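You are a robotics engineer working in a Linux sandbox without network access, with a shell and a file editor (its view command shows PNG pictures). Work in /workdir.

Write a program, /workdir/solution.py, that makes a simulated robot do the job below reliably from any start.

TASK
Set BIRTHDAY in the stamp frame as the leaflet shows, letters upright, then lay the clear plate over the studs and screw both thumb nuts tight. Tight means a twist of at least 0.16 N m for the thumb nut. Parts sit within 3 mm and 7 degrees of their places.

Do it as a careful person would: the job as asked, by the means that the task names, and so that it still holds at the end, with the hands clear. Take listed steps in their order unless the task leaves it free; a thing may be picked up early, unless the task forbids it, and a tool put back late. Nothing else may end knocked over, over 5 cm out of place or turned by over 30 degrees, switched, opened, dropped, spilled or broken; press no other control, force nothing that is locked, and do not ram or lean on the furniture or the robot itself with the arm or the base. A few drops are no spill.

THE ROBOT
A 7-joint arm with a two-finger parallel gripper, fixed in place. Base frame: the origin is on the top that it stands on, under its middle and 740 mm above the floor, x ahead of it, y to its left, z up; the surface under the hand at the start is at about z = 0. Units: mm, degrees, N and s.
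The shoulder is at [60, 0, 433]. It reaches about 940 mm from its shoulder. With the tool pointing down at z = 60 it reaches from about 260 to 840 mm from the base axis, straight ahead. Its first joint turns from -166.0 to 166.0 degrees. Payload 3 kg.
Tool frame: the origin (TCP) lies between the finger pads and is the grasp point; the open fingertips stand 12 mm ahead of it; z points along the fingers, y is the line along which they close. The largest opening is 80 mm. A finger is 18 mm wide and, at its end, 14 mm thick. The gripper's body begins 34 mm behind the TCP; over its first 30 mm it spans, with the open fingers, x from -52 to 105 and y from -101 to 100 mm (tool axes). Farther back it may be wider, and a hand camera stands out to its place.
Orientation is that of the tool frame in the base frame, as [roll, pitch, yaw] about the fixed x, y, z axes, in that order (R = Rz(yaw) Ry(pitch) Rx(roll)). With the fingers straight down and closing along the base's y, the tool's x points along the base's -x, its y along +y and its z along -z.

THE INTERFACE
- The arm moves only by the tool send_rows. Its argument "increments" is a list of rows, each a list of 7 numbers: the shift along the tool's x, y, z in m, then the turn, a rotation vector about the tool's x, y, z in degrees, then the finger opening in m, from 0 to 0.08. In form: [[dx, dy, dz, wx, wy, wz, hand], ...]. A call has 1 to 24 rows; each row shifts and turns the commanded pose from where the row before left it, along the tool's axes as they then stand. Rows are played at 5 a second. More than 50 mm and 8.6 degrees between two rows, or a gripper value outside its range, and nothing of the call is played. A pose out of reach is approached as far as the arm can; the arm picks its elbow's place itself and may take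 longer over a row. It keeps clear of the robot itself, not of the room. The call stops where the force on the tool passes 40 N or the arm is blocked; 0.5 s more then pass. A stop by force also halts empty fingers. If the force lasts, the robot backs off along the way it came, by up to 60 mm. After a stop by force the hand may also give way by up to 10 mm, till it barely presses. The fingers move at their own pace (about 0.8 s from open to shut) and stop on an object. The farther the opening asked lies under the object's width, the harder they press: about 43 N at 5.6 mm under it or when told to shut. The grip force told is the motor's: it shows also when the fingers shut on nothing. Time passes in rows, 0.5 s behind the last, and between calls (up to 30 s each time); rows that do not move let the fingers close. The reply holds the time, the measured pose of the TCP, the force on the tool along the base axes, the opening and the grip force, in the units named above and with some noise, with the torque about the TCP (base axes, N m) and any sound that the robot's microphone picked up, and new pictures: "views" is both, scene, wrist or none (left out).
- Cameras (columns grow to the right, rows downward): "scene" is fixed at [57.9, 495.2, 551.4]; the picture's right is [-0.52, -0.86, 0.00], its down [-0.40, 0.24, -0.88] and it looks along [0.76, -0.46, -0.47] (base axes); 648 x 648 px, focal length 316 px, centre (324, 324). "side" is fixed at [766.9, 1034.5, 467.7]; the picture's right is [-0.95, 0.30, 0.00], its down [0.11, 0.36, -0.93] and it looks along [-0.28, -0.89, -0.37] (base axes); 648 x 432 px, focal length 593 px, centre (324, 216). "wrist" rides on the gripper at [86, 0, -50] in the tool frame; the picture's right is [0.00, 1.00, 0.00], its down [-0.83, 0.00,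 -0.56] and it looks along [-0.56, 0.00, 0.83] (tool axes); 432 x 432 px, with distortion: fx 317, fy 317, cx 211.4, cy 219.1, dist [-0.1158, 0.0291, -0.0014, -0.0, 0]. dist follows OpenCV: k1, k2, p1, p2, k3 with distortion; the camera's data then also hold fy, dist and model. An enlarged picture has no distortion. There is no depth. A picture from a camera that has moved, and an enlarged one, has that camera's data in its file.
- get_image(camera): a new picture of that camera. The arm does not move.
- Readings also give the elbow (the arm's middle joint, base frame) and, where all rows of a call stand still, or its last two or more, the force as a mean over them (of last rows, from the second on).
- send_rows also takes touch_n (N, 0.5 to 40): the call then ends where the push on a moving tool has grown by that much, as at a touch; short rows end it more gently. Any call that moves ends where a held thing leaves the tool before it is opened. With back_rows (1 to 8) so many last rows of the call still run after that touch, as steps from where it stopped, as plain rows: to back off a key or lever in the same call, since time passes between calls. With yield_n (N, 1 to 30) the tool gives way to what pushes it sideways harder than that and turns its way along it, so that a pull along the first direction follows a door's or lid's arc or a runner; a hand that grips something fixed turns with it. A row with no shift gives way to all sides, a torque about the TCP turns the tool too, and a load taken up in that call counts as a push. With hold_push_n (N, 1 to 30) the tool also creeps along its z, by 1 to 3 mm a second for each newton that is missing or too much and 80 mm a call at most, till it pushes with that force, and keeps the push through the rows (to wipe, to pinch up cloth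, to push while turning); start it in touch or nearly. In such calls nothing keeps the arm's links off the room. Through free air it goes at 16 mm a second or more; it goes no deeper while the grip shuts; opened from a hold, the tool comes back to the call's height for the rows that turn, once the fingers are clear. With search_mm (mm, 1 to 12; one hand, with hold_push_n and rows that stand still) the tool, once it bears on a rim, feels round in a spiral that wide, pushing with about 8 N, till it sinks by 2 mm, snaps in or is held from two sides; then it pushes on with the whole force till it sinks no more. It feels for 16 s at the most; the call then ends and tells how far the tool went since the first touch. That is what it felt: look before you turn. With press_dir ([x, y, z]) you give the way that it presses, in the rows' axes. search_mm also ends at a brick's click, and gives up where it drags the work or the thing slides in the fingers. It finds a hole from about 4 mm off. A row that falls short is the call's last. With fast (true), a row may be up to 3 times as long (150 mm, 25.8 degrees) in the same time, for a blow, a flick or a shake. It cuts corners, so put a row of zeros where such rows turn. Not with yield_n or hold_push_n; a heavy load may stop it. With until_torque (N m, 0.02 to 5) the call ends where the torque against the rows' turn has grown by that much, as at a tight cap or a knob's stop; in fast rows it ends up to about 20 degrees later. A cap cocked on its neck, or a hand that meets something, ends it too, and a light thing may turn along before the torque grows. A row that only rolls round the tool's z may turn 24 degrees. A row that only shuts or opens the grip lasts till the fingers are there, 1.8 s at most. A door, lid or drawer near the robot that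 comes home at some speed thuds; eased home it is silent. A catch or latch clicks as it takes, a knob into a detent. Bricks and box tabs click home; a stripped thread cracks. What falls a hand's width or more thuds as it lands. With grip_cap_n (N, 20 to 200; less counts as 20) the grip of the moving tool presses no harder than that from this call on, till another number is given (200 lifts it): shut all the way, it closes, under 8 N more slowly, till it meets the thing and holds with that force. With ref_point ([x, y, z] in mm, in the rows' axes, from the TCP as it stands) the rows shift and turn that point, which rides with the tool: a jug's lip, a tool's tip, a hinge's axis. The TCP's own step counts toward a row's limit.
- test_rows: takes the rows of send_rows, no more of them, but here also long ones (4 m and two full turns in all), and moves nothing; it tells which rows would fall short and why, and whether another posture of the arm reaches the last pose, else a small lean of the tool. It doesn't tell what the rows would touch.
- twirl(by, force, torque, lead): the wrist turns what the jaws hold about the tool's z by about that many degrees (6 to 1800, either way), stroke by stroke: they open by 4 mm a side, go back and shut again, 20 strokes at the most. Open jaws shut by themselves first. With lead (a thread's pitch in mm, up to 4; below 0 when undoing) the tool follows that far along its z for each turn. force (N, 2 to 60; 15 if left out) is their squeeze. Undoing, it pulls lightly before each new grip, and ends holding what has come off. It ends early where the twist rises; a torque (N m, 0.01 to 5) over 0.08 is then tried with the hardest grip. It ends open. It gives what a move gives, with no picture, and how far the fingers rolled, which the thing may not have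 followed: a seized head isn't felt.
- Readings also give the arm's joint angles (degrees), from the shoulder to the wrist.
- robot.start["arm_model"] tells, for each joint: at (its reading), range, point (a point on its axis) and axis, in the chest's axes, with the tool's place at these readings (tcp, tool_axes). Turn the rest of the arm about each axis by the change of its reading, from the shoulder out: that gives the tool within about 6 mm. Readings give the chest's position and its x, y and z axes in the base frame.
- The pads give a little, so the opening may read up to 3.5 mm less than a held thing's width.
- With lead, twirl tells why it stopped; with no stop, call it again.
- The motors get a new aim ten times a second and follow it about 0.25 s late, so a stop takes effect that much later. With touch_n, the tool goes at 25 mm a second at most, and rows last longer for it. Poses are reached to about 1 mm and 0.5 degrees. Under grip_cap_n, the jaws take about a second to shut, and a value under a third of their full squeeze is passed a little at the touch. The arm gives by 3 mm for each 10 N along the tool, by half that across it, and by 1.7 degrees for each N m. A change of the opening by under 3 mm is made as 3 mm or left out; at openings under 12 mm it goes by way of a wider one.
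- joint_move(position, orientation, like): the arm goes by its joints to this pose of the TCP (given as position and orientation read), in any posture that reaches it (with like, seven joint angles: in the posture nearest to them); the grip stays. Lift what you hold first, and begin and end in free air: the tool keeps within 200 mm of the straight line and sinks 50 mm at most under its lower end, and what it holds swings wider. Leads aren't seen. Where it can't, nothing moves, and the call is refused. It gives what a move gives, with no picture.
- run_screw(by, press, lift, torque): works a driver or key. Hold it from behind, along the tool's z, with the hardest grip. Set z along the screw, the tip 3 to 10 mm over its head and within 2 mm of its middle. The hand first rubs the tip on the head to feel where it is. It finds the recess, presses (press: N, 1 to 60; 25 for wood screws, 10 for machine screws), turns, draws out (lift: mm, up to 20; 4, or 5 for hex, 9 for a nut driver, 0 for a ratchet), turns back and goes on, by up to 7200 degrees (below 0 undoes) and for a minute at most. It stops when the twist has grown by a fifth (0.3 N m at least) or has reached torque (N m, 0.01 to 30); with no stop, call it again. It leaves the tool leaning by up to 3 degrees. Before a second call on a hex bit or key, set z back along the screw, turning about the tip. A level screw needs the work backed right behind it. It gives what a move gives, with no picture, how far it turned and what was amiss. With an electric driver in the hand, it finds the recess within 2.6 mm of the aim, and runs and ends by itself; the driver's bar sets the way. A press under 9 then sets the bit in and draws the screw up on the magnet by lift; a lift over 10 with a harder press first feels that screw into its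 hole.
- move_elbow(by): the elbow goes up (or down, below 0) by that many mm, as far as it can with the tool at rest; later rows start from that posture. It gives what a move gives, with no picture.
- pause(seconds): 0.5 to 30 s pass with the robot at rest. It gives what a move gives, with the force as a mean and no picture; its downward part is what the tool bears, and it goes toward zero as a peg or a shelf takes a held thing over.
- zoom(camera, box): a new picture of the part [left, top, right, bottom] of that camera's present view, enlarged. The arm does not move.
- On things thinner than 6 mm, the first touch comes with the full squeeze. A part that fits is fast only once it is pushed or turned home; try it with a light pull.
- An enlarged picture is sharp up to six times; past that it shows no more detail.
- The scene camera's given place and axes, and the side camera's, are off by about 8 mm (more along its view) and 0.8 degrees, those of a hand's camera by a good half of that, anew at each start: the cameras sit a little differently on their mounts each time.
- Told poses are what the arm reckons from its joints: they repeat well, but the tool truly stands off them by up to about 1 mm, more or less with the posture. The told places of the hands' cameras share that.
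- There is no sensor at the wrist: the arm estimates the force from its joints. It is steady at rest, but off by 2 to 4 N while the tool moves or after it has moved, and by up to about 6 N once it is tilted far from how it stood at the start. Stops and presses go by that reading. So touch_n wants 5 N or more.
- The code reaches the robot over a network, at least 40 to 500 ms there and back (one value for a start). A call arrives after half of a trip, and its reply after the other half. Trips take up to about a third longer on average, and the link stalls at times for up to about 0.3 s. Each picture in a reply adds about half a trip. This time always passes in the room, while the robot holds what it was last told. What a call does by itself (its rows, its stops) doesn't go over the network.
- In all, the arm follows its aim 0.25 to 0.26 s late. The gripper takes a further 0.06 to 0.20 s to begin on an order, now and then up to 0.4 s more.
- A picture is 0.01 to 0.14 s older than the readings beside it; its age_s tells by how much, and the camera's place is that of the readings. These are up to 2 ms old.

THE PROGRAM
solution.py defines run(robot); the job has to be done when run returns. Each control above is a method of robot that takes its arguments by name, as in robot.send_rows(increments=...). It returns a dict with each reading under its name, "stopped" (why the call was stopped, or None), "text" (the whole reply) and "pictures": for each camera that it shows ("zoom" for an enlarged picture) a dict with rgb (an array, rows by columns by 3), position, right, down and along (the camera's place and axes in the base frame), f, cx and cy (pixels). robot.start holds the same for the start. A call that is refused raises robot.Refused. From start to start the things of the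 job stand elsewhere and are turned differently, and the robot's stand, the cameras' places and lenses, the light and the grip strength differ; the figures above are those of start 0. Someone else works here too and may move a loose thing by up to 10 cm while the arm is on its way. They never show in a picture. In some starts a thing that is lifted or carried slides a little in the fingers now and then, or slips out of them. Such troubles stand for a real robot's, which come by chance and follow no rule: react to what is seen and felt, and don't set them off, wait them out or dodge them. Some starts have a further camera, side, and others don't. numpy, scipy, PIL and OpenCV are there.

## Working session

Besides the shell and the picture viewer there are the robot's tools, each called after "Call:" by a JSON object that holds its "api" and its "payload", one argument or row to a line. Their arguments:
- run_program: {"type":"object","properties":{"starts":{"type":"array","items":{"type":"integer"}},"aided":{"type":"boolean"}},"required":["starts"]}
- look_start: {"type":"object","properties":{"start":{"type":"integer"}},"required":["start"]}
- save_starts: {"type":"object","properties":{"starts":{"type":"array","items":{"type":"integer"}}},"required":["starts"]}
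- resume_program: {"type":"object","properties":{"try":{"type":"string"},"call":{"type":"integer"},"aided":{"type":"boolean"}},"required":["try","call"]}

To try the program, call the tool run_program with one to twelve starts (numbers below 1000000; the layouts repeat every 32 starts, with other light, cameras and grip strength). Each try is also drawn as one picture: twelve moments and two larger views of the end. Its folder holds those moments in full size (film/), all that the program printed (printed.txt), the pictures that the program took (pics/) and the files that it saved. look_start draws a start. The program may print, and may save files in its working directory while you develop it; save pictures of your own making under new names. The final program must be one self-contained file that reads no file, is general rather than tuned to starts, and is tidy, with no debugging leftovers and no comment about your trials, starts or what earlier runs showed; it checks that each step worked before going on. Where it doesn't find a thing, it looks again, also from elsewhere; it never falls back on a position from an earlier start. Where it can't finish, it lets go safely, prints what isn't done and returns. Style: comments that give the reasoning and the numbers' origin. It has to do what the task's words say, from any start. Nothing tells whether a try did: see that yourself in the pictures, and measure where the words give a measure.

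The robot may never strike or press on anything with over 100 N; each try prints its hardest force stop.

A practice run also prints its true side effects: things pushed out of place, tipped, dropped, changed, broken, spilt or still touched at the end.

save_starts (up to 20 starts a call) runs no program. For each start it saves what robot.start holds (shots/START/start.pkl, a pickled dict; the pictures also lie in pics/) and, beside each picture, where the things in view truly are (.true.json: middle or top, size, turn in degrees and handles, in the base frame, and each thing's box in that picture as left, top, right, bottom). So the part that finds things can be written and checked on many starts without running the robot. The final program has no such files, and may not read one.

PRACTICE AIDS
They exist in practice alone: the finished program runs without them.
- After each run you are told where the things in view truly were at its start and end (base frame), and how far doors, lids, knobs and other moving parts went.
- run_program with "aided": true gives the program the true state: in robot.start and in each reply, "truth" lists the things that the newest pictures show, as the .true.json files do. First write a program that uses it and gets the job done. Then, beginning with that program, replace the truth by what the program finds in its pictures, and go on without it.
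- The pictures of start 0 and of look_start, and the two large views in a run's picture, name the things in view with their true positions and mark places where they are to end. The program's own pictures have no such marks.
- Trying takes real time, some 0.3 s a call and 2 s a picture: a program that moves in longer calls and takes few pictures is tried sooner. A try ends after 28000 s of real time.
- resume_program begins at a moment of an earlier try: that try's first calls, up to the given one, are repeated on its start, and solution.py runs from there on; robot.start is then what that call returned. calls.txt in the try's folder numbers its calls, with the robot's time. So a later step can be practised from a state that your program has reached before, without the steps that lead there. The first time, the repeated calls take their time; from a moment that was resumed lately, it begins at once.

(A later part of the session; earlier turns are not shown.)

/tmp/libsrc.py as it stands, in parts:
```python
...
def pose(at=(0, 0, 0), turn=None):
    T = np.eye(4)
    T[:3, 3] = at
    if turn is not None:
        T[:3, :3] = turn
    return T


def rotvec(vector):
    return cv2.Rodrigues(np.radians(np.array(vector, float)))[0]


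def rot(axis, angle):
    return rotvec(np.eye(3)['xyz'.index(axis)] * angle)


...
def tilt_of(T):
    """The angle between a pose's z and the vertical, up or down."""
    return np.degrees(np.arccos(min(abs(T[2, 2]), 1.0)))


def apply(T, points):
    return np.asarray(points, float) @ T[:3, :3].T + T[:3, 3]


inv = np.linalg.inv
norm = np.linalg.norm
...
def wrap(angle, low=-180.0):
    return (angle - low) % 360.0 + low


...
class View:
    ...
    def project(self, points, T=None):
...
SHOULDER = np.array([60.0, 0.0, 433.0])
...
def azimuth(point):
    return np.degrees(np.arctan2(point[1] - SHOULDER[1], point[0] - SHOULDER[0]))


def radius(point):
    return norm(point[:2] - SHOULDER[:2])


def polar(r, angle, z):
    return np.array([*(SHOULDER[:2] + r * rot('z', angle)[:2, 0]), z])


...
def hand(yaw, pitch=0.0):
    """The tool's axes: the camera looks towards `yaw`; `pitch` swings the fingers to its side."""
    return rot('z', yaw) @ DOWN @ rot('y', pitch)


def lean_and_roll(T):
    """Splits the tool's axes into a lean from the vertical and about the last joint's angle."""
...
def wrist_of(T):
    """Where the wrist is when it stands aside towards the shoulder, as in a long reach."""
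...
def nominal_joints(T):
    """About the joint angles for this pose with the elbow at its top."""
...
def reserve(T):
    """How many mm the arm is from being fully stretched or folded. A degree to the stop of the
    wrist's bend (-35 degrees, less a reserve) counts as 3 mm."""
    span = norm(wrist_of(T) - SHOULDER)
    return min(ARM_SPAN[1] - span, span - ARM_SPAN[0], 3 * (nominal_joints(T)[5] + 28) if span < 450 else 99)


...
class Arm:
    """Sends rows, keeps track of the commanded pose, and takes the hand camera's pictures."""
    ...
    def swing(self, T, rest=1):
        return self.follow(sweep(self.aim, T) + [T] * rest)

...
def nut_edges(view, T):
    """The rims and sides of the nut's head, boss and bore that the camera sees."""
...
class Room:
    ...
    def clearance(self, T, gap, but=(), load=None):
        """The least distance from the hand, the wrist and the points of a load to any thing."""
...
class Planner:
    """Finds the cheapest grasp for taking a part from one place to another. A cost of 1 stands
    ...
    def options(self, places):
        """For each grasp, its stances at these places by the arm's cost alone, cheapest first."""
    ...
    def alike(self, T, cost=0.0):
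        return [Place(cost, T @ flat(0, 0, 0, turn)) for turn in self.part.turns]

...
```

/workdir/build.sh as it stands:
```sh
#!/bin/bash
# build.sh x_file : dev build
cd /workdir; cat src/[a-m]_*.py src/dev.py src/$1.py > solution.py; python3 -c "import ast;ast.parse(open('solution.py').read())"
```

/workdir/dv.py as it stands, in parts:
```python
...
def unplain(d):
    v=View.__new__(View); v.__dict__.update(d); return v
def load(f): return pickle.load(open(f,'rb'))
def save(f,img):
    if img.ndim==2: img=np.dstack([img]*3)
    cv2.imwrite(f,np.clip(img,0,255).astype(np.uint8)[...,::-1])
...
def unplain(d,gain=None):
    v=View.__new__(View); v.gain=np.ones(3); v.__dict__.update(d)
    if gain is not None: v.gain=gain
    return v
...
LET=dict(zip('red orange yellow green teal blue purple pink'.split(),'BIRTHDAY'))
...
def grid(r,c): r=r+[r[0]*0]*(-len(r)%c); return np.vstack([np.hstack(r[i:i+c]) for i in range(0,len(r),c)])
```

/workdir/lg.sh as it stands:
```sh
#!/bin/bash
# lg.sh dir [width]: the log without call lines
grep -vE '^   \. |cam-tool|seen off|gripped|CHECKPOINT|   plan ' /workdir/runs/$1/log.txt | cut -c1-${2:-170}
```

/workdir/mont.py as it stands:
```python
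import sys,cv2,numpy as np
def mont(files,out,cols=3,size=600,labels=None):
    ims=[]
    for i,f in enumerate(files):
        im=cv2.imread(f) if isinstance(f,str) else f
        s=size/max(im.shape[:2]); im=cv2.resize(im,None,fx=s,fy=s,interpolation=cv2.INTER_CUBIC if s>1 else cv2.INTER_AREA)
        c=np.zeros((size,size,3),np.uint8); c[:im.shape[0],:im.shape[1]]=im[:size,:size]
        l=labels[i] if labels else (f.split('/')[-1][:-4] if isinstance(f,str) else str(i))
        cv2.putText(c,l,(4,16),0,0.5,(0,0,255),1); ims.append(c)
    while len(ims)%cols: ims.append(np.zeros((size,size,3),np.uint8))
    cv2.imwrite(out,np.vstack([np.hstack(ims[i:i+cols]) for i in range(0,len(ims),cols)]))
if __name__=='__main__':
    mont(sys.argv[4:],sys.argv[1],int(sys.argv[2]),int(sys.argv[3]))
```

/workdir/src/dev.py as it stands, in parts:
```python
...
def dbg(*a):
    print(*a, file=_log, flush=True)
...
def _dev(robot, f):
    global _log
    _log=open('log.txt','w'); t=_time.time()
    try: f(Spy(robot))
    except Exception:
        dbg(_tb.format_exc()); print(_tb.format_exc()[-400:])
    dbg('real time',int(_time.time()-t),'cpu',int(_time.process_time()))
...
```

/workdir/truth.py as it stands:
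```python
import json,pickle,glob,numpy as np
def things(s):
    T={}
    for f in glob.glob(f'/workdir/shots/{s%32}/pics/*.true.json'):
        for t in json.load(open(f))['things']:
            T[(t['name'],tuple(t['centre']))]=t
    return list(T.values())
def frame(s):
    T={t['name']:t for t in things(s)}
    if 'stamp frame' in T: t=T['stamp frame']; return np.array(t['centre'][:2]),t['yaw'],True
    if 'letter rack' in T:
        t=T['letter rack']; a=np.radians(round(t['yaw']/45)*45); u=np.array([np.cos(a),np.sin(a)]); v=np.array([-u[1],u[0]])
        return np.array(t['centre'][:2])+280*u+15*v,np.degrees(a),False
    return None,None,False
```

Call:
{"api": "resume_program", "payload": {
  "try": "025_start16",
  "call": 442,
  "aided": true
}}

```text
start 16: the program ran to its end; ended at 747 s after 36 calls; force stops 0; side effects: none; picture: runs/026_start16/film.png
truly, at the start (base frame, mm): teal letter peg middle [523.0, 530.0, 17.0], turned 59.0 degrees; red letter peg middle [474.0, 109.0, 17.0], turned 60.0 degrees; pink letter peg middle [392.0, 270.0, 17.0], turned 48.0 degrees; green letter peg middle [427.0, 61.0, 17.0], turned 152.0 degrees; purple letter peg middle [534.0, 168.0, 17.0], turned -18.0 degrees; yellow letter peg middle [750.0, 339.0, 17.0], turned -138.0 degrees; orange letter peg middle [411.0, 235.0, 17.0], turned -142.0 degrees; blue letter peg middle [360.0, 396.0, 17.0], turned 173.0 degrees; clear clamp plate middle [638.0, 171.0, 21.0], turned -135.0 degrees; thumb nut middle [773.0, 374.0, 7.0], turned 142.0 degrees; thumb nut middle [520.0, 87.0, 16.0], turned 99.0 degrees; stamp frame middle [444.0, 154.0, 34.0], turned -135.0 degrees; clamp board middle [599.0, 132.0, 9.0], turned -135.0 degrees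; birthday stamp leaflet middle [762.0, 57.0, 133.0], turned -133.0 degrees; green brush head middle [320.0, -154.0, 34.0], turned 45.0 degrees; grey letter peg middle [654.0, 339.0, 23.0], turned -135.0 degrees
truly, at the end (base frame, mm): teal letter peg middle [438.0, 148.0, 25.0], turned -134.0 degrees; red letter peg middle [486.0, 196.0, 25.0], turned -134.0 degrees; pink letter peg middle [402.0, 112.0, 25.0], turned -134.0 degrees; green letter peg middle [450.0, 160.0, 25.0], turned -133.0 degrees; purple letter peg middle [414.0, 124.0, 25.0], turned -134.0 degrees; yellow letter peg middle [462.0, 172.0, 25.0], turned -133.0 degrees; orange letter peg middle [474.0, 184.0, 25.0], turned -134.0 degrees; blue letter peg middle [426.0, 136.0, 25.0], turned -135.0 degrees; clear clamp plate middle [445.0, 155.0, 44.0], turned -135.0 degrees; thumb nut middle [773.0, 374.0, 7.0], turned 142.0 degrees; thumb nut middle [383.0, 93.0, 54.0], turned 97.0 degrees; stamp frame middle [444.0, 154.0, 34.0], turned -135.0 degrees; clamp board middle [599.0, 132.0, 9.0], turned -135.0 degrees; brush stand middle [203.0, -87.0, 20.0], turned -135.0 degrees; green brush head middle [320.0, -154.0, 34.0], turned 45.0 degrees; red brush head middle [286.0, -187.0, 34.0], turned 45.0 degrees
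```

```bash
cd /workdir && grep -vE '^   \. ' runs/026_start16/log.txt | cut -c1-200; grep -E "twirl" runs/026_start16/log.txt | cut -c1-600 | head -3
```

```text
X grip hand -59.4 gap 21.8 20.1 Mz -0.22 nut [(-127.0, 54.0)]  []
X run hand -155.4 gap 21.8 19.9 Mz -0.08 nut [(137.0, 54.0)]  []
X step hand -158.4 gap 21.8 19.8 Mz 0.11 nut [(134.0, 54.0)]  []
X step hand -161.5 gap 21.8 19.9 Mz -0.32 nut [(131.0, 54.0)]  []
X step hand -164.4 gap 21.8 20.0 Mz -0.07 nut [(128.0, 54.0)]  []
X step hand -167.4 gap 21.8 20.1 Mz -0.19 nut [(125.0, 54.0)]  []
X step hand -170.4 gap 21.8 19.8 Mz -0.08 nut [(122.0, 54.0)]  []
X step hand -173.3 gap 21.8 20.2 Mz 0.03 nut [(120.0, 54.0)]  []
X step hand -176.1 gap 21.8 20.2 Mz 0.04 nut [(117.0, 54.0)]  []
X step hand -178.9 gap 21.8 20.7 Mz -0.1 nut [(114.0, 54.0)]  []
X step hand 178.0 gap 21.8 19.9 Mz -0.06 nut [(111.0, 54.0)]  []
X step hand 175.1 gap 21.8 19.5 Mz -0.01 nut [(108.0, 54.0)]  []
X step hand 172.1 gap 21.8 19.9 Mz 0.19 nut [(106.0, 54.0)]  []
X step hand 169.2 gap 21.8 20.3 Mz 0.12 nut [(103.0, 54.0)]  []
X step hand 165.9 gap 22.0 20.1 Mz 0.07 nut [(101.0, 54.0)]  []
X step hand 162.9 gap 22.2 19.7 Mz 0.19 nut [(101.0, 54.0)]  []
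X step hand 160.1 gap 22.7 20.2 Mz 0.25 nut [(101.0, 54.0)]  []
X step hand 156.9 gap 22.9 19.6 Mz -0.07 nut [(100.0, 54.0)]  []
X step hand 153.9 gap 23.1 20.0 Mz 0.01 nut [(100.0, 54.0)]  []
X step hand 151.1 gap 23.3 20.1 Mz 0.19 nut [(100.0, 54.0)]  []
X step hand 147.9 gap 23.3 20.0 Mz 0.05 nut [(100.0, 54.0)]  []
X step hand 145.0 gap 23.3 20.3 Mz 0.0 nut [(100.0, 54.0)]  []
X step hand 141.8 gap 23.3 20.2 Mz 0.0 nut [(100.0, 54.0)]  []
X step hand 138.7 gap 23.3 20.3 Mz -0.16 nut [(100.0, 54.0)]  []
X open hand 138.7 gap 35.2 0.1 Mz -0.18 nut [(100.0, 54.0)]  []
X grip hand -133.4 gap 23.1 19.6 Mz -0.18 nut [(100.0, 54.0)]  []
X speed 8 hand 138.6 gap 23.3 19.4 Mz -0.2 nut [(100.0, 54.0)]  []
X open hand 138.8 gap 35.2 0.1 Mz -0.02 nut [(100.0, 54.0)]  []
X grip hand -133.6 gap 23.1 19.8 Mz -0.29 nut [(100.0, 54.0)]  []
X speed 24 hand 130.3 gap 23.1 19.6 Mz -0.16 nut [(97.0, 54.0)]  []
X open hand 130.5 gap 35.0 0.2 Mz -0.16 nut [(98.0, 54.0)]  []
clock: 746.5
position: [383.6, 93.4, 62.0]
orientation: [-179.9, -0.1, 126.4]
wrist_force: [-0.4, -1.3, 0.0]
mean force: [-0.1, -1.49, 0.05]
moment: [0.14, 0.06, -0.14]
finger_gap: 35.4
finger_force: 0.1
joint angles: [12.7, 32.6, 14.2, 153.4, 55.9, -9.0, 22.8]
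elbow: [287.9, 72.1, 656.1]
chest position: [-0.2, 0.1, 433.1]
chest axes: [[1.0, 0.0, 0.0], [0.0, 1.0, 0.0], [0.0, 0.0, 1.0]]
fingers rolled: 90.0
strokes: 3
X twirl hand 126.4 gap 35.4 0.1 Mz -0.15 nut [(97.0, 54.0)]  []
real time 139 cpu 1
   . 35 twirl 0 {'by': 90, 'force': 60, 'torque': 0.3} t746.5 p[383.6, 93.4, 62.0] o[-179.9, -0.1, 126.4] F[-0.4, -1.3, 0.0] Mz-0.14 g35.4/0.1 q[12, 32, 14, 153, 55, -9, 22]  ['fingers rolled: 90.0', 'strokes: 3']
X twirl hand 126.4 gap 35.4 0.1 Mz -0.15 nut [(97.0, 54.0)]  []
```

```bash
cd /workdir && cat > src/x_t.py <<'E'

def job(robot):
    def row(a,g,dz=0): return [0,0,dz/1000,0,0,a,g/1000]
    def nut(r): return [t for t in r.get('truth',[]) if 'nut' in t['name'] and abs(t['centre'][0]-384)<10]
    def rel(tag):
        a=robot.pause(seconds=0.5); r=robot.send_rows(increments=[row(0,30)]); b=robot.pause(seconds=0.5)
        r=robot.get_image(camera='wrist')
        dbg('X',tag,'hand %.1f %.1f'%(a['orientation'][2],b['orientation'][2]),'gap',a['finger_gap'],'twist %.2f'%(a['moment'][2]-b['moment'][2]),'nut',[t['yaw'] for t in nut(r)])
        return r
    robot.send_rows(increments=[row(0,0)],grip_cap_n=200)
    robot.send_rows(increments=[row(9,0,0.02)]*10)
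    dbg(nut(rel('run')))
    robot.send_rows(increments=[row(-18,30)]*5)
    for k in range(22):
        robot.send_rows(increments=[row(0,0)])
        robot.send_rows(increments=[row(2.5,0)])
        rel('step')
def run(robot): _dev(robot,job)
E
./build.sh x_t
```

```text
(no output)
```

Call:
{"api": "resume_program", "payload": {
  "try": "025_start16",
  "call": 442,
  "aided": true
}}

```text
start 16: the program ran to its end; ended at 823 s after 139 calls; force stops 0; side effects: none; picture: runs/027_start16/film.png
truly, at the start (base frame, mm): teal letter peg middle [523.0, 530.0, 17.0], turned 59.0 degrees; red letter peg middle [474.0, 109.0, 17.0], turned 60.0 degrees; pink letter peg middle [392.0, 270.0, 17.0], turned 48.0 degrees; green letter peg middle [427.0, 61.0, 17.0], turned 152.0 degrees; purple letter peg middle [534.0, 168.0, 17.0], turned -18.0 degrees; yellow letter peg middle [750.0, 339.0, 17.0], turned -138.0 degrees; orange letter peg middle [411.0, 235.0, 17.0], turned -142.0 degrees; blue letter peg middle [360.0, 396.0, 17.0], turned 173.0 degrees; clear clamp plate middle [638.0, 171.0, 21.0], turned -135.0 degrees; thumb nut middle [773.0, 374.0, 7.0], turned 142.0 degrees; thumb nut middle [520.0, 87.0, 16.0], turned 99.0 degrees; stamp frame middle [444.0, 154.0, 34.0], turned -135.0 degrees; clamp board middle [599.0, 132.0, 9.0], turned -135.0 degrees; birthday stamp leaflet middle [762.0, 57.0, 133.0], turned -133.0 degrees; green brush head middle [320.0, -154.0, 34.0], turned 45.0 degrees; grey letter peg middle [654.0, 339.0, 23.0], turned -135.0 degrees
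truly, at the end (base frame, mm): teal letter peg middle [439.0, 147.0, 25.0], turned -135.0 degrees; red letter peg middle [487.0, 196.0, 25.0], turned -135.0 degrees; pink letter peg middle [402.0, 111.0, 25.0], turned -135.0 degrees; green letter peg middle [451.0, 160.0, 25.0], turned -135.0 degrees; purple letter peg middle [414.0, 123.0, 25.0], turned -135.0 degrees; yellow letter peg middle [463.0, 172.0, 25.0], turned -135.0 degrees; orange letter peg middle [475.0, 184.0, 25.0], turned -135.0 degrees; blue letter peg middle [427.0, 135.0, 25.0], turned -135.0 degrees; clear clamp plate middle [445.0, 154.0, 44.0], turned -135.0 degrees; thumb nut middle [773.0, 374.0, 7.0], turned 142.0 degrees; thumb nut middle [383.0, 93.0, 54.0], turned 101.0 degrees; stamp frame middle [444.0, 154.0, 34.0], turned -135.0 degrees; clamp board middle [599.0, 132.0, 9.0], turned -135.0 degrees; brush stand middle [203.0, -87.0, 20.0], turned -135.0 degrees; green brush head middle [320.0, -154.0, 34.0], turned 45.0 degrees; blue brush head middle [253.0, -221.0, 34.0], turned 45.0 degrees
```

```bash
cd /workdir && grep -vE '^   \. ' runs/027_start16/log.txt | cut -c1-300
```

```text
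X run hand -149.5 -149.5 gap 21.8 twist -0.04 nut [143.0]
[{'name': 'thumb nut', 'centre': [383.0, 92.0, 54.0], 'size': [24.0, 24.0, 14.0], 'yaw': 143.0, 'tilt': 0, 'foot_top_z': [47.0, 61.0]}]
X step hand -62.0 -62.0 gap 22.0 twist -0.02 nut [141.0]
X step hand -64.5 -64.5 gap 22.0 twist 0.03 nut [138.0]
X step hand -66.6 -66.9 gap 22.0 twist 0.03 nut [136.0]
X step hand -69.4 -69.4 gap 22.0 twist 0.02 nut [133.0]
X step hand -71.8 -71.8 gap 22.0 twist 0.00 nut [131.0]
X step hand -74.4 -74.4 gap 22.0 twist 0.02 nut [128.0]
X step hand -76.9 -76.9 gap 22.0 twist -0.03 nut [126.0]
X step hand -79.3 -79.3 gap 22.0 twist 0.04 nut [123.0]
X step hand -81.8 -81.8 gap 22.0 twist 0.04 nut [121.0]
X step hand -84.4 -84.4 gap 22.0 twist 0.06 nut [118.0]
X step hand -86.8 -86.8 gap 22.0 twist 0.05 nut [116.0]
X step hand -89.1 -89.6 gap 22.0 twist 0.02 nut [114.0]
X step hand -91.9 -91.9 gap 22.0 twist 0.11 nut [111.0]
X step hand -94.1 -94.2 gap 22.0 twist 0.10 nut [109.0]
X step hand -96.7 -96.7 gap 21.8 twist 0.16 nut [107.0]
X step hand -99.1 -99.6 gap 21.8 twist 0.10 nut [105.0]
X step hand -101.4 -101.9 gap 22.0 twist 0.26 nut [103.0]
X step hand -103.9 -104.4 gap 22.0 twist 0.11 nut [102.0]
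X step hand -106.7 -106.7 gap 22.4 twist 0.08 nut [102.0]
X step hand -109.1 -109.6 gap 22.7 twist 0.11 nut [102.0]
X step hand -111.7 -111.7 gap 22.9 twist 0.15 nut [102.0]
X step hand -114.3 -114.3 gap 23.1 twist 0.16 nut [101.0]
real time 216 cpu 0
```

```bash
cd /workdir && cat dv.py; ls runs/025_start4/held*.pkl | sed 's/.*held//' | sort -n | tr '\n' ' '; grep -n -E "held first nut" runs/025_start4/log.txt | head -2; python3 - <<'E'
import glob,pickle
n={}
for f in glob.glob('/workdir/runs/0[12]*/held*.pkl'):
    try: name=pickle.load(open(f,'rb'))[0]
    except Exception as e: continue
    n[name.split()[-1] if 'nut' in name or 'plate' in name else 'peg']=n.get(name.split()[-1] if 'nut' in name or 'plate' in name else 'peg',0)+1
print(n)
E
```

```text
# offline loader: builds the library parts as a module
import glob,pickle,numpy as np,cv2
_src=''.join(open(f).read() for f in sorted(glob.glob('/workdir/src/[a-m]_*.py')))
exec(compile(_src,'libsrc','exec'))
open('/tmp/libsrc.py','w').write(_src)
import truth
np.set_printoptions(precision=2,suppress=True,linewidth=170)
def dbg(*a): print(*a)
def keep(*a): pass
def unplain(d):
    v=View.__new__(View); v.__dict__.update(d); return v
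def load(f): return pickle.load(open(f,'rb'))
def save(f,img):
    if img.ndim==2: img=np.dstack([img]*3)
    cv2.imwrite(f,np.clip(img,0,255).astype(np.uint8)[...,::-1])
import json
def picfile(f):
    d=json.load(open(f[:-4]+'.json')); d['rgb']=cv2.imread(f)[...,::-1].copy(); return d
def surveys():
    out={}
    for f in sorted(glob.glob('/workdir/runs/01[1-9]_start*/survey.pkl')): out[int(f.split('start')[1].split('/')[0])]=f[:-10]
    return out
def unplain(d,gain=None):
    v=View.__new__(View); v.gain=np.ones(3); v.__dict__.update(d)
    if gain is not None: v.gain=gain
    return v
def gain_of(S,frame):
    px=[]
    for w,_,_ in S:
        im,sh=unplain(w).flatten(frame@pose((-80,-140,-28.5)),(200,70),4); p=im[sh]; px.append(p[p.max(1)<250])
    px=np.vstack(px).astype(float)+1; return TABLE_COLOUR/np.median(px/px[:,1:2],0)
LET=dict(zip('red orange yellow green teal blue purple pink'.split(),'BIRTHDAY'))
def draw(im,v,T,bodies,c=(0,255,0)):
    for b in bodies:
        cv2.polylines(im,[cv2.convexHull((v.project(apply(T,b))*8).astype(np.int32))],True,c,1,cv2.LINE_AA,3)
def grid(r,c): r=r+[r[0]*0]*(-len(r)%c); return np.vstack([np.hstack(r[i:i+c]) for i in range(0,len(r),c)])
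82.pkl 102.pkl 127.pkl 150.pkl 172.pkl 195.pkl 212.pkl 233.pkl 257.pkl 278.pkl 301.pkl 304.pkl 307.pkl 310.pkl 314.pkl 331.pkl 334.pkl 337.pkl 340.pkl 344.pkl 360.pkl 363.pkl 366.pkl 369.pkl 373.pkl 390.pkl 393.pkl 396.pkl 399.pkl 403.pkl 418.pkl 421.pkl 424.pkl 427.pkl 431.pkl 448.pkl 451.pkl 454.pkl 457.pkl 392:   held first nut across -4.77 y -0.11 ray 0.24 pivot 24.8 met 0.87 SLID
396:   held first nut across 4.55 y -1.11 ray -1.03 pivot -24.7 met 0.97 SLID
{'peg': 141, 'nut': 46, 'plate': 11}
```

```bash
cd /workdir && cat > /tmp/t3.py <<'E'
from dv import *
ims=[]
for n in (301,304,331):
    name,v,T,held,new,gap=load(f'runs/025_start4/held{n}.pkl'); v=unplain(v)
    im=v.rgb.copy(); im2=im.copy()
    for H,c in ((held,(0,255,0)),(new,(255,0,255))):
        for p in v.project(apply(T@H,nut_edges(v,T@H)[:,0])): cv2.circle(im2,tuple(int(x) for x in p),2,c,-1)
    ims+=[cv2.resize(im,(400,400)),cv2.resize(im2,(400,400))]
save('pics/a.jpg',grid(ims,4))
E
python3 /tmp/t3.py
```

```text
(no output)
```

View /workdir/pics/a.jpg

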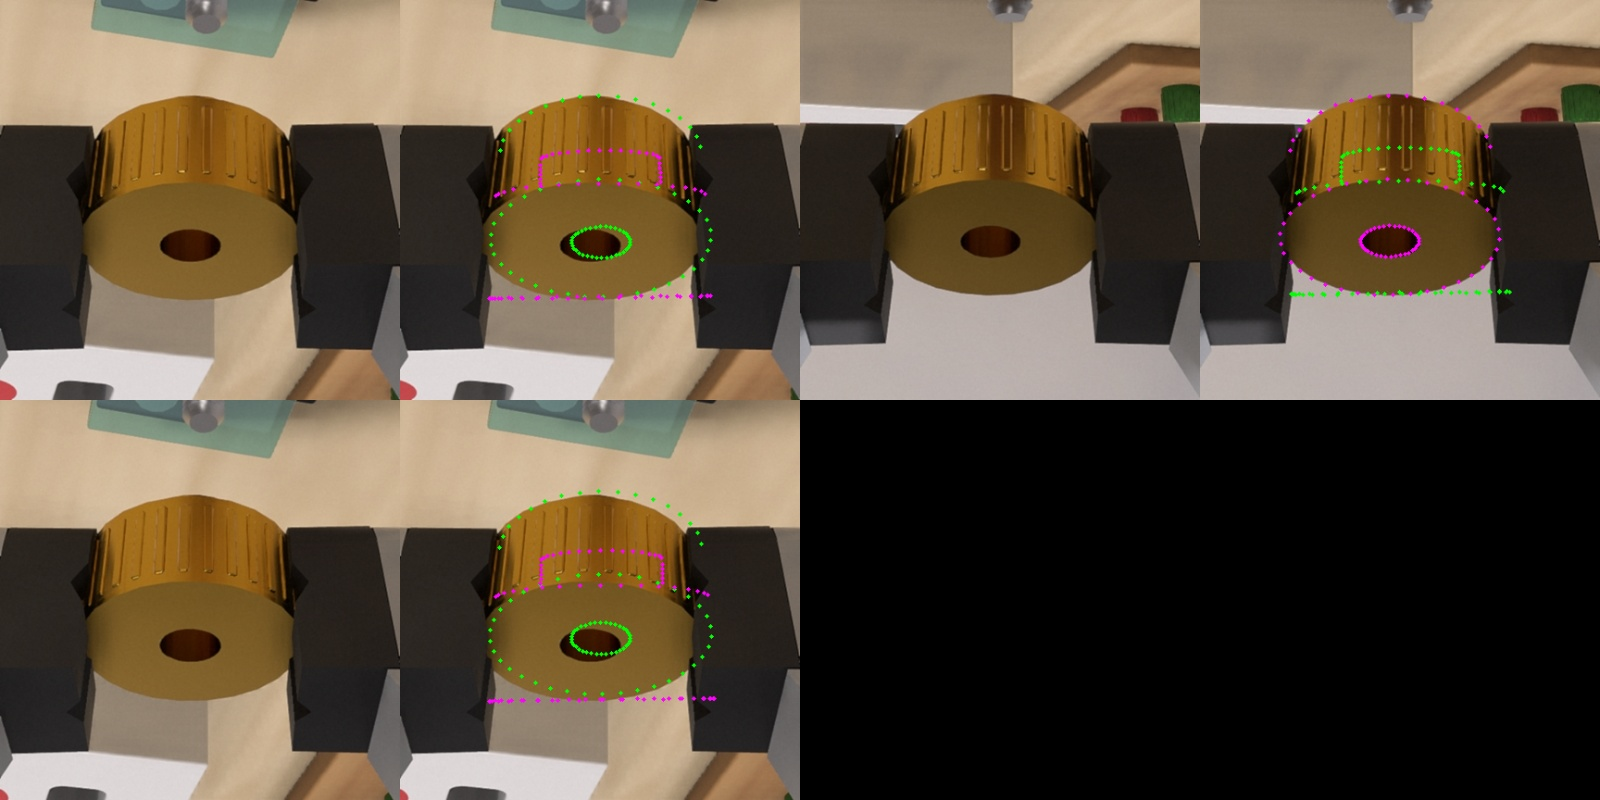

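```bash
cd /workdir && for s in 0 1 4 8 10 14 15 16; do echo "$s: y" $(grep -E "^   held" runs/025_start$s/log.txt | head -11 | sed -E 's/.* y (\S+) .*/\1/' | tr '\n' ' ') " feels:" $(grep -c "^   feel" runs/025_start$s/log.txt) $(grep FRAME runs/025_start$s/log.txt | sed 's/.*mount//' | cut -c1-75); done; grep -E "^   (feel|frame at|held)" runs/025_start4/log.txt | head -24 | cut -c1-140
```

```text
0: y 0.20 0.05 0.26 0.23 0.21 0.02 0.12 0.24 0.23 0.19 0.03  feels: 13 [0.34 1.82 4.37] [-0.12 -0.11 -1.12] miss 0.06282192006013056 6
1: y -0.25 -0.29 -0.36 -0.23 -0.29 -0.27 -0.28 -0.27 -0.26 -0.25  feels: 10 [ 0.07 -2.17 -12.29] [ 0.03 -0.17 0.24] miss 0.06139810562915933 6
4: y 0.49 -1.10 -1.13 -1.02 -1.10 -1.22 -1.05 -1.03 -0.94 -1.06 -0.11  feels: 9 [ 1.39 -2.83 2.08] [-0.11 0.37 0.89] miss 0.11066728995502177 6
8: y 0.16 0.05 0.17 0.17 0.14 0.13 0.13 0.14 0.28 0.18 0.19  feels: 12 [-0.59 0.89 2.77] [ 0.09 -0.27 -0.38] miss 0.09840599299312082 6
10: y -0.14 -0.23 -0.15 -0.08 -0.18 -0.10 -0.16 -0.18 -0.28 -0.26 -0.19  feels: 13 [-0.42 -1.97 7.95] [-0.35 0.12 -0.23] miss 0.08236879478786399 6
14: y -0.13 -0.16 -0.18 -0.18 -0.19 -0.12 -0.15 -0.32 -0.04 -0.17 -0.14  feels: 11 [-2.95 -2.72 -1.75] [0.62 0.26 0.47] miss 0.06290801518977322 6
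15: y 0.02 0.07 0.07 -0.00 0.02 0.04 -0.01 0.04 -0.02 -0.02 0.01  feels: 13 [ 2.8 2.86 -2.31] [-0.44 -0.2 0.38] miss 0.11663653731580603 6
16: y 0.25 0.34 -0.00 0.38 0.33 0.34 0.37 0.32 0.35 0.31 0.23  feels: 11 [1.9 0.33 0.94] [-0.25 -0.15 -0.46] miss 0.08429824876925203 6
   held peg B across 0.14 y 0.49 ray -2.66 pivot 1.6 met 0.69 
   frame at -59.5 [-0.44 -1.06  0.  ] 0.16 met 0.79
   feel (0, 0) before [-0.17 -0.15 -0.2 ] after [ 0.33 -0.15] depth 20.5 [-0.6, -0.7, -0.2]
   held peg I across 0.02 y -1.10 ray -2.95 pivot 2.0 met 0.86 
   frame at -42.5 [-0.99 -1.35  0.  ] 0.15 met 0.81
   feel (0, 0) before [ 0.11  0.   -0.8 ] after [-0.19  1.5 ] depth 17.1 [-0.3, 0.0, -0.1]
   held peg R across 0.07 y -1.13 ray -2.38 pivot 1.8 met 0.91 
   frame at -25.5 [-1.22 -1.19  0.  ] 0.13 met 0.93
   feel (0, 0) before [-0.1  -0.22  0.4 ] after [0.1  0.48] depth 19.2 [0.1, 2.3, 3.3]
   held peg T across -0.16 y -1.02 ray -0.19 pivot 1.9 met 0.91 
   frame at -8.5 [-0.94 -0.93  0.  ] 0.01 met 0.96
   feel (0, 0) before [0.19 0.07 0.4 ] after [0.29 0.67] depth 16.3 [0.9, 0.4, -0.5]
   held peg H across -0.09 y -1.10 ray -3.22 pivot 1.5 met 0.92 
   frame at 8.5 [-1.01 -0.74  0.  ] 0.15 met 1.00
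   feel (0, 0) before [-0.19 -0.58  0.2 ] after [0.21 0.82] depth 19.5 [-0.6, 1.3, 1.3]
   held peg D across 0.39 y -1.22 ray -2.02 pivot -0.1 met 0.81 
   held peg D across 0.10 y -1.05 ray -3.02 pivot 1.5 met 0.90 
   frame at 25.5 [-0.83 -0.52  0.  ] 0.17 met 1.00
   feel (0, 0) before [ 0.59 -0.48  0.  ] after [0.19 0.42] depth 19.7 [0.1, 0.6, 1.7]
   held peg A across -0.12 y -1.03 ray -3.11 pivot 1.7 met 0.93 
   frame at 42.5 [-0.9  -0.21  0.  ] 0.14 met 1.00
   feel (0, 0) before [ 0.55 -0.23 -0.5 ] after [0.05 0.47] depth 19.8 [1.0, 2.2, 0.1]
   held peg Y across -0.03 y -0.94 ray -3.69 pivot -1.7 met 0.88 
   frame at 59.5 [-0.66 -0.05  0.  ] 0.15 met 0.99
```

```bash
cd /workdir && ./lg.sh 025_start0 200 | grep -A22 "MOVE second nut" | head -40 | cut -c1-160; ls runs/025_start0/fallen* runs/025_start0/ck* runs/025_start1/ck*; ls runs/025_start0/pics | tail -3; ls runs/025_start0/film
```

```text
MOVE second nut final cost 0.0 width 23 tool in part [0. 0. 1.] lean 0 0 start 0.0 end 0.0 place 0.0 cpu 40
TROUBLE the arm was stopped: stopped in row 6: the held thing left the tool; the commanded pose is now the measured one
   fallen second nut [('second nut', 0.31, 36), ('peg R', -0.13, 0)]
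found second nut [ 542.3  -121.8    16.29] -5 36
Traceback (most recent call last):
  File "solution.py", line 2208, in _dev
    try: f(Spy(robot))
         ~^^^^^^^^^^^^
  File "solution.py", line 2239, in job
    dbg('TWIST',insist(b,screw_nut,nut,x)); checkpoint(b,'nut')
                ~~~~~~^^^^^^^^^^^^^^^^^^^
  File "solution.py", line 1919, in insist
    raise last
  File "solution.py", line 1915, in insist
    return step(bench, *arguments)
  File "solution.py", line 2167, in screw_nut
    bench.started[x] = start_nut(bench, nut, x)
                       ~~~~~~~~~^^^^^^^^^^^^^^^
  File "solution.py", line 2075, in start_nut
    end = carry(bench, fetch(bench, nut, goals), goals, 20)
                       ~~~~~^^^^^^^^^^^^^^^^^^^
  File "solution.py", line 1881, in fetch
    move, final = Planner(bench.room, part, grasps).plan(goals, lambda: bench.free_spot(part, part.reach))
runs/025_start0/ck304.pkl
runs/025_start0/ck331.pkl
runs/025_start0/ck512.pkl
runs/025_start0/ck79.pkl
runs/025_start0/fallen529.pkl
runs/025_start1/ck253.pkl
runs/025_start1/ck276.pkl
runs/025_start1/ck651.pkl
runs/025_start1/ck77.pkl
579_wrist.png
580_zoom.json
580_zoom.png
00_0s.png
01_38s.png
02_64s.png
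03_100s.png
04_142s.png
05_213s.png
06_270s.png
07_372s.png
08_513s.png
09_668s.png
10_742s.png
11_827s.png
```

```bash
cd /workdir && python3 mont.py pics/a.jpg 3 480 runs/025_start0/pics/579_wrist.png runs/025_start0/pics/580_zoom.png runs/025_start0/film/11_827s.png
```

```text
(no output)
```

View /workdir/pics/a.jpg

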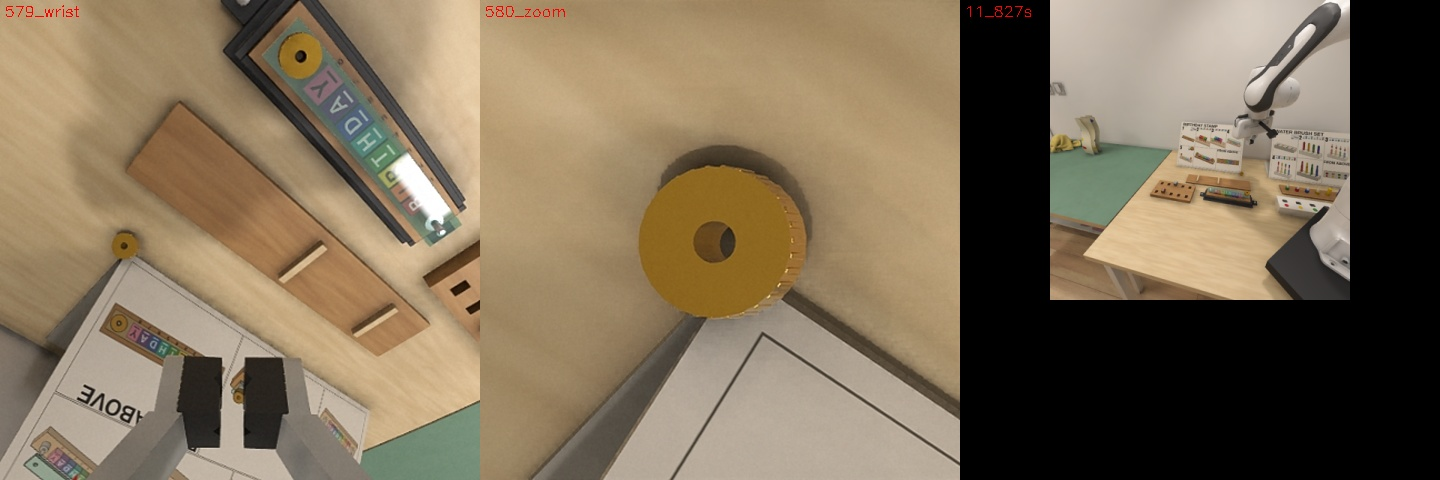

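```bash
cd /workdir && cat >> dv.py <<'E'
import pickle as _p, time as _time
def bench_of(f):
    class U(_p.Unpickler):
        def persistent_load(s,p): return None
        def find_class(s,m,n): return globals()[n] if n in globals() and m.split('.')[0] not in('numpy','scipy','collections') else super().find_class(m,n)
    return U(open('/workdir/runs/'+f,'rb')).load()
E
cat > /tmp/t4.py <<'E'
from dv import *
b=bench_of('025_start1/ck651.pkl'); nut=b.nuts[1]; print(nut.T[:3,3], apply(inv(b.home),nut.T[:3,3]), radius(nut.T[:3,3]))
for n,(bx,_) in b.room.things.items():
    if n in('other kit','stand'): print(n,[(apply(inv(b.home),T[:3,3]),h) for T,h in bx])
P=Planner(b.room,nut); here=P.alike(nut.T); tab=P.options(here)[0]
print(len(tab))
for k in list(tab)[::3]:
    for cost,place,tools in tab[k][:3]:
        T=tools[0]; names=set(b.room.things)
        print(k,'cost %.2f lean %d roll %d'%(cost,tilt_of(T),lean_and_roll(T)[1]),{n:round(float(c),1) for n in names-{nut.name,'table','wall'} if b.room.things[n][0] for c in [b.room.clearance(T,35,names-{n})] if c<5}, round(b.room.clearance(T,35,names-{'table'}),1))
E
python3 /tmp/t4.py
```

```text
[298.34 -63.97  14.  ] [157.06  51.12 -14.51] 246.7727751579848
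stand [(array([ 354.06, -235.47,   21.49]), array([181.5, 222. ,  50. ])), (array([ 575.7 , -213.5 ,  421.49]), array([ 30.,  30., 350.])), (array([ 332.9 , -457.18,  421.49]), array([ 30.,  30., 350.]))]
other kit [(array([486.5 , 195.5 ,   2.49]), array([213.5, 104.5,  31. ]))]
28
78 cost 1.25 lean 50 roll -15 {'holder': 2.8, 'stand': -17.0} -12.9
78 cost 1.25 lean 50 roll 15 {'peg Y': -0.3, 'holder': -5.9, 'plate': -20.8, 'first nut': -20.6, 'frame': -15.2, 'stand': -17.1} -12.9
78 cost 1.25 lean 50 roll 0 {'holder': -2.6, 'plate': -5.1, 'first nut': -6.0, 'frame': 0.0, 'stand': -15.8} -12.9
81 cost 1.12 lean 45 roll -15 {'holder': 3.6, 'stand': -23.4} -18.7
81 cost 1.12 lean 45 roll 15 {'peg Y': -0.3, 'holder': -4.8, 'plate': -20.3, 'first nut': -22.7, 'frame': -16.2, 'stand': -23.5} -18.7
81 cost 1.12 lean 45 roll 0 {'holder': -0.7, 'plate': -5.9, 'first nut': -8.1, 'frame': -0.8, 'stand': -72.6} -18.7
84 cost 1.00 lean 40 roll 0 {'holder': 1.5, 'plate': -6.3, 'first nut': -11.9, 'frame': -2.7, 'stand': -54.4} -21.7
84 cost 1.02 lean 40 roll 15 {'peg Y': -0.3, 'holder': -0.9, 'plate': -18.1, 'first nut': -24.1, 'frame': -16.7, 'stand': -25.5} -21.7
84 cost 1.03 lean 40 roll -15 {'holder': 4.6, 'stand': -25.4} -21.7
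87 cost 0.88 lean 35 roll 0 {'holder': 4.0, 'plate': -6.3, 'first nut': -12.7, 'frame': -4.3, 'stand': -37.0} -11.9
87 cost 1.23 lean 35 roll 15 {'peg Y': -0.3, 'holder': 3.4, 'plate': -14.5, 'first nut': -24.1, 'frame': -16.7, 'stand': -20.9} -11.9
87 cost 1.24 lean 35 roll -15 {'first nut': 2.1, 'stand': -20.9} -11.9
135 cost 1.12 lean 45 roll -164 {'peg Y': -0.3, 'holder': -4.8, 'plate': -20.3, 'first nut': -22.7, 'frame': -16.2, 'stand': -23.5} -1.6
135 cost 1.13 lean 45 roll -180 {'holder': -0.7, 'plate': -5.9, 'first nut': -8.1, 'frame': -0.8, 'stand': -72.6} -1.6
135 cost 1.51 lean 45 roll -195 {'holder': 3.6, 'stand': -23.4} -1.6
129 cost 0.88 lean 35 roll -180 {'holder': 4.0, 'plate': -6.3, 'first nut': -12.7, 'frame': -4.3, 'stand': -37.0} -1.1
129 cost 1.23 lean 35 roll -164 {'peg Y': -0.3, 'holder': 3.4, 'plate': -14.5, 'first nut': -24.1, 'frame': -16.7, 'stand': -20.9} -1.1
129 cost 1.62 lean 35 roll -195 {'first nut': 2.1, 'stand': -20.9} -1.1
132 cost 1.00 lean 40 roll -180 {'holder': 1.5, 'plate': -6.3, 'first nut': -11.9, 'frame': -2.7, 'stand': -54.4} -1.4
132 cost 1.02 lean 40 roll -164 {'peg Y': -0.3, 'holder': -0.9, 'plate': -18.1, 'first nut': -24.1, 'frame': -16.7, 'stand': -25.5} -1.4
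132 cost 1.41 lean 40 roll -195 {'holder': 4.6, 'stand': -25.4} -1.4
136 cost 1.13 lean 45 roll -180 {'holder': 2.3, 'plate': -2.9, 'first nut': -7.2, 'frame': 2.2, 'stand': -70.5} 0.5
136 cost 1.16 lean 45 roll -164 {'peg Y': 0.5, 'holder': -2.8, 'plate': -17.3, 'first nut': -21.8, 'frame': -13.2, 'stand': -20.3} 0.5
136 cost 1.55 lean 45 roll -195 {'stand': -20.3} 0.5
126 cost 1.23 lean 29 roll -180 {'plate': -5.9, 'first nut': -13.7, 'frame': -5.5, 'stand': -20.5} -0.7
91 cost 1.38 lean 29 roll 0 {'plate': -2.9, 'first nut': -11.1, 'frame': -2.5, 'stand': -17.9} 0.7
```

```bash
cd /workdir && cat > /tmp/t5.py <<'E'
from dv import *
for r in (190,220,247,280):
  for z in (9,64):
    s=''
    for lean in (0,10,20,30,40):
        T=pose(polar(r,0,z),rotvec((0,lean,0))@hand(0))
        q=nominal_joints(T); s+=' | L%d res %d span %d q2 %d q4 %d q6 %d'%(lean,reserve(T),norm(wrist_of(T)-SHOULDER),q[1],q[3],q[5])
    print(r,z,s)
import pickle
print(pickle.load(open('shots/0/start.pkl','rb'))['arm_model'])
E
python3 /tmp/t5.py; grep -E "^   \. " runs/025_start1/log.txt | sed -n '330,333p' | cut -c1-200
```

```text
190 9  | L0 res -45 span 239 q2 53 q4 169 q6 -43 | L10 res -47 span 247 q2 46 q4 167 q6 -43 | L20 res -53 span 267 q2 41 q4 164 q6 -45 | L30 res -63 span 295 q2 40 q4 159 q6 -49 | L40 res -78 span 330 q2 41 q4 153 q6 -54
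190 64  | L0 res -40 span 191 q2 38 q4 177 q6 -35 | L10 res -27 span 204 q2 30 q4 175 q6 -35 | L20 res -28 span 229 q2 26 q4 171 q6 -37 | L30 res -40 span 261 q2 26 q4 165 q6 -41 | L40 res -58 span 298 q2 28 q4 158 q6 -47
220 9  | L0 res -25 span 253 q2 49 q4 166 q6 -36 | L10 res -30 span 265 q2 43 q4 164 q6 -38 | L20 res -37 span 288 q2 40 q4 160 q6 -40 | L30 res -49 span 318 q2 39 q4 155 q6 -44 | L40 res -65 span 353 q2 41 q4 148 q6 -49
220 64  | L0 res -23 span 208 q2 34 q4 174 q6 -29 | L10 res -5 span 226 q2 28 q4 171 q6 -29 | L20 res -14 span 253 q2 25 q4 166 q6 -32 | L30 res -28 span 287 q2 26 q4 160 q6 -37 | L40 res -46 span 324 q2 29 q4 154 q6 -43
247 9  | L0 res -9 span 269 q2 47 q4 164 q6 -31 | L10 res -15 span 283 q2 41 q4 161 q6 -33 | L20 res -24 span 308 q2 39 q4 156 q6 -36 | L30 res -37 span 339 q2 39 q4 151 q6 -40 | L40 res -54 span 375 q2 41 q4 144 q6 -46
247 64  | L0 res -5 span 226 q2 32 q4 171 q6 -23 | L10 res 7 span 246 q2 27 q4 167 q6 -25 | L20 res -2 span 275 q2 26 q4 162 q6 -28 | L30 res -17 span 310 q2 27 q4 156 q6 -33 | L40 res -36 span 348 q2 30 q4 149 q6 -40
280 9  | L0 res 8 span 289 q2 44 q4 160 q6 -25 | L10 res 0 span 307 q2 40 q4 157 q6 -27 | L20 res -10 span 334 q2 39 q4 152 q6 -31 | L30 res -24 span 367 q2 39 q4 146 q6 -36 | L40 res -40 span 403 q2 42 q4 139 q6 -41
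280 64  | L0 res 19 span 251 q2 30 q4 167 q6 -18 | L10 res 22 span 273 q2 27 q4 163 q6 -20 | L20 res 10 span 304 q2 26 q4 157 q6 -24 | L30 res -5 span 340 q2 28 q4 151 q6 -29 | L40 res -24 span 378 q2 32 q4 144 q6 -36
{'at': [-33.45, 9.6, 14.98, 136.89, -4.45, 33.92, -14.96], 'range': [[-164.0, 164.0], [-99.0, 99.0], [-164.0, 164.0], [6.0, 174.0], [-164.0, 164.0], [-33.0, 179.0], [-209.0, 119.0]], 'point': [[60.0, 0.0, 0.0], [60.0, 0.0, 0.0], [104.0, -29.0, 311.6], [181.3, -54.6, 298.3], [452.5, -133.8, 25.6], [452.5, -133.8, 25.6], [537.5, -156.6, -81.5]], 'axis': [[0.0, 0.0, 1.0], [0.5512, 0.8344, 0.0], [0.1391, -0.0919, 0.986], [0.3199, 0.9465, 0.0431], [0.539, -0.1444, -0.8299], [0.2585, 0.966, -0.0002], [-0.0001, -0.0002, -1.0]], 'slides': [False, False, False, False, False, False, False], 'tcp': [537.5, -156.6, -181.5], 'tool_axes': [[-1.0, 0.0004, 0.0001], [0.0004, 1.0, -0.0002], [-0.0001, -0.0002, -1.0]]}
   . 330 send_ 2  t575.6 p[313.8, 25.2, 68.9] o[179.9, -20.0, -119.9] F[0.8, -0.7, -1.3] Mz-0.19 g35.3/0.1 q[1, 25, 0, 158, -69, 18, 11]  
   . 331 send_ 2  t576.9 p[315.4, 24.9, 70.0] o[179.9, -20.0, -119.9] F[1.2, 0.4, -0.9] Mz-0.17 g35.3/0.0 q[1, 25, 0, 158, -68, 18, 11]  
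   . 332 send_ 2  t578.2 p[314.5, 26.2, 69.7] o[179.9, -20.0, -120.4] F[1.6, -0.9, -1.1] Mz-0.2 g35.3/0.0 q[1, 25, 0, 158, -68, 18, 11]  
   . 333 send_ 1 {'grip_cap_n': 20} t579.7 p[314.5, 26.2, 69.6] o[-179.7, -20.1, -120.5] F[1.0, -0.1, -0.4] Mz-0.18 g23.0/21.6 q[1, 25, 0, 158, -69, 18, 12]  
```

```bash
cd /workdir && cat > /tmp/t6.py <<'E'
from dv import *
for s in range(32):
    th=truth.things(s); c,yaw,seen=truth.frame(s); out=[]
    for t in th:
        if ('peg' in t['name'] and t['name'].split()[0] in LET) or 'nut' in t['name']:
            r=radius(np.array(t['centre'],float))
            if r<290 or r>800 or t.get('tilt',0)>10: out.append('%s r%d %s%s'%(LET.get(t['name'].split()[0],'nut'),r,[int(v) for v in t['centre']] if r<290 else '',' tilt%d'%t['tilt'] if t.get('tilt',0)>10 else ''))
    st=[int(radius(np.r_[c+x*rot('z',yaw)[:2,0],0])) for x in(-86.5,86.5)] if c is not None else None
    print(s,'studs',st,'off-radial %d'%abs(wrap(2*(yaw-azimuth(c)))/2) if c is not None else '',len([t for t in th if 'nut' in t['name']]),len([t for t in th if t['name'].split()[0] in LET and 'peg' in t['name']]),out)
E
python3 /tmp/t6.py
```

```text
0 studs [467, 323] off-radial 32 2 8 ['H r836 ', 'B r825 ']
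1 studs [400, 252] off-radial 30 2 8 ['nut r246 [298, -64, 7]']
2 studs [434, 277] off-radial 24 2 8 ['D r478  tilt80']
3 studs [598, 771] off-radial 0 2 8 ['R r250 [226, 188, 17]', 'nut r800 ']
4 studs [550, 723] off-radial 4 2 8 ['T r265 [306, 101, 17]', 'D r273 [133, 264, 17]']
5 studs None  2 8 ['D r267 [284, 146, 17]']
6 studs [705, 876] off-radial 7 2 8 []
7 studs [467, 323] off-radial 32 2 8 ['R r499  tilt80']
8 studs [598, 771] off-radial 0 2 8 []
9 studs [481, 321] off-radial 21 2 8 []
10 studs [649, 822] off-radial 3 2 8 []
11 studs [541, 712] off-radial 9 2 8 ['H r218 [250, 108, 17]', 'B r192 [252, 16, 17]', 'A r286 [346, -4, 17]', 'I r285 [281, 180, 17]', 'nut r425  tilt41']
12 studs [363, 264] off-radial 54 2 8 ['I r195 [107, -190, 17]']
13 studs [699, 872] off-radial 0 2 8 []
14 studs [598, 771] off-radial 0 2 8 []
15 studs [629, 795] off-radial 16 2 8 ['nut r812 ']
16 studs [494, 335] off-radial 23 2 8 ['nut r805 ']
17 studs [698, 868] off-radial 11 2 8 []
18 studs [750, 922] off-radial 3 2 8 ['nut r725  tilt44']
19 studs [639, 810] off-radial 8 2 8 ['A r570  tilt84']
20 studs None  2 8 []
21 studs None  2 8 ['B r542  tilt81', 'R r823 ']
22 studs [408, 269] off-radial 35 2 8 []
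23 studs [640, 811] off-radial 8 2 8 ['nut r770  tilt55']
24 studs [467, 323] off-radial 32 2 8 []
25 studs [606, 777] off-radial 8 2 8 ['D r834 ']
26 studs [481, 321] off-radial 21 2 8 ['D r840 ']
27 studs [408, 269] off-radial 35 2 8 []
28 studs [639, 810] off-radial 8 2 8 ['D r839 ']
29 studs [699, 872] off-radial 0 2 8 ['nut r823 ']
30 studs [434, 277] off-radial 24 2 8 []
31 studs [408, 269] off-radial 35 2 8 []
```

```bash
cd /workdir && cat > src/x_t.py <<'E'

def job(robot):
    arm=Arm(robot)
    arm.swing(pose(polar(380,20,250),hand(20-180)))
    for yaw in (180,90):
      arm.swing(pose(polar(330,20,200),hand(20+yaw)))
      for z in (9,35,90):
        for r in (250,220,190,160):
          for lean in (0,):
            T=pose(polar(r,20,z),rotvec(rot('z',20)@(0,lean,0))@hand(20+yaw))
            rows,_=arm.rows([pose(polar(330,20,z),T[:3,:3]),T])
            t=robot.test_rows(increments=rows)['text']
            dbg('X',yaw,z,r,lean,t.replace('\n',' | ')[:420])
def run(robot): _dev(robot,job)
E
./build.sh x_t
```

```text
(no output)
```

Call:
{"api": "run_program", "payload": {
  "starts": [13]
}}

```text
start 13: the program ran to its end; ended at 19 s after 28 calls; force stops 0; side effects: none; picture: runs/028_start13/film.png
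truly, at the start (base frame, mm): teal letter peg middle [221.0, 411.0, 17.0], turned -124.0 degrees; red letter peg middle [487.0, 214.0, 17.0], turned -23.0 degrees; pink letter peg middle [542.0, 570.0, 17.0], turned -75.0 degrees; green letter peg middle [251.0, 326.0, 17.0], turned 1.0 degrees; purple letter peg middle [520.0, 95.0, 17.0], turned -151.0 degrees; yellow letter peg middle [607.0, 278.0, 17.0], turned 154.0 degrees; orange letter peg middle [478.0, 494.0, 17.0], turned -55.0 degrees; blue letter peg middle [661.0, 295.0, 17.0], turned 7.0 degrees; clear clamp plate middle [413.0, 546.0, 21.0], turned 44.0 degrees; thumb nut middle [516.0, 533.0, 7.0], turned 111.0 degrees; thumb nut middle [642.0, 397.0, 7.0], turned 68.0 degrees; brown letter peg middle [425.0, 293.0, 23.0], turned 45.0 degrees; letter rack middle [430.0, 345.0, 9.0], turned 45.0 degrees; grey letter peg middle [406.0, 368.0, 23.0], turned 45.0 degrees
truly, at the end (base frame, mm): teal letter peg middle [221.0, 411.0, 17.0], turned -124.0 degrees; red letter peg middle [487.0, 214.0, 17.0], turned -23.0 degrees; pink letter peg middle [542.0, 570.0, 17.0], turned -75.0 degrees; green letter peg middle [251.0, 326.0, 17.0], turned 1.0 degrees; purple letter peg middle [520.0, 95.0, 17.0], turned -151.0 degrees; yellow letter peg middle [607.0, 278.0, 17.0], turned 154.0 degrees; orange letter peg middle [478.0, 494.0, 17.0], turned -55.0 degrees; blue letter peg middle [661.0, 295.0, 17.0], turned 7.0 degrees; clear clamp plate middle [413.0, 546.0, 21.0], turned 44.0 degrees; thumb nut middle [516.0, 533.0, 7.0], turned 111.0 degrees; thumb nut middle [642.0, 397.0, 7.0], turned 68.0 degrees; brown letter peg middle [425.0, 293.0, 23.0], turned 45.0 degrees; letter rack middle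 [430.0, 345.0, 9.0], turned 45.0 degrees; grey letter peg middle [406.0, 368.0, 23.0], turned 45.0 degrees
```

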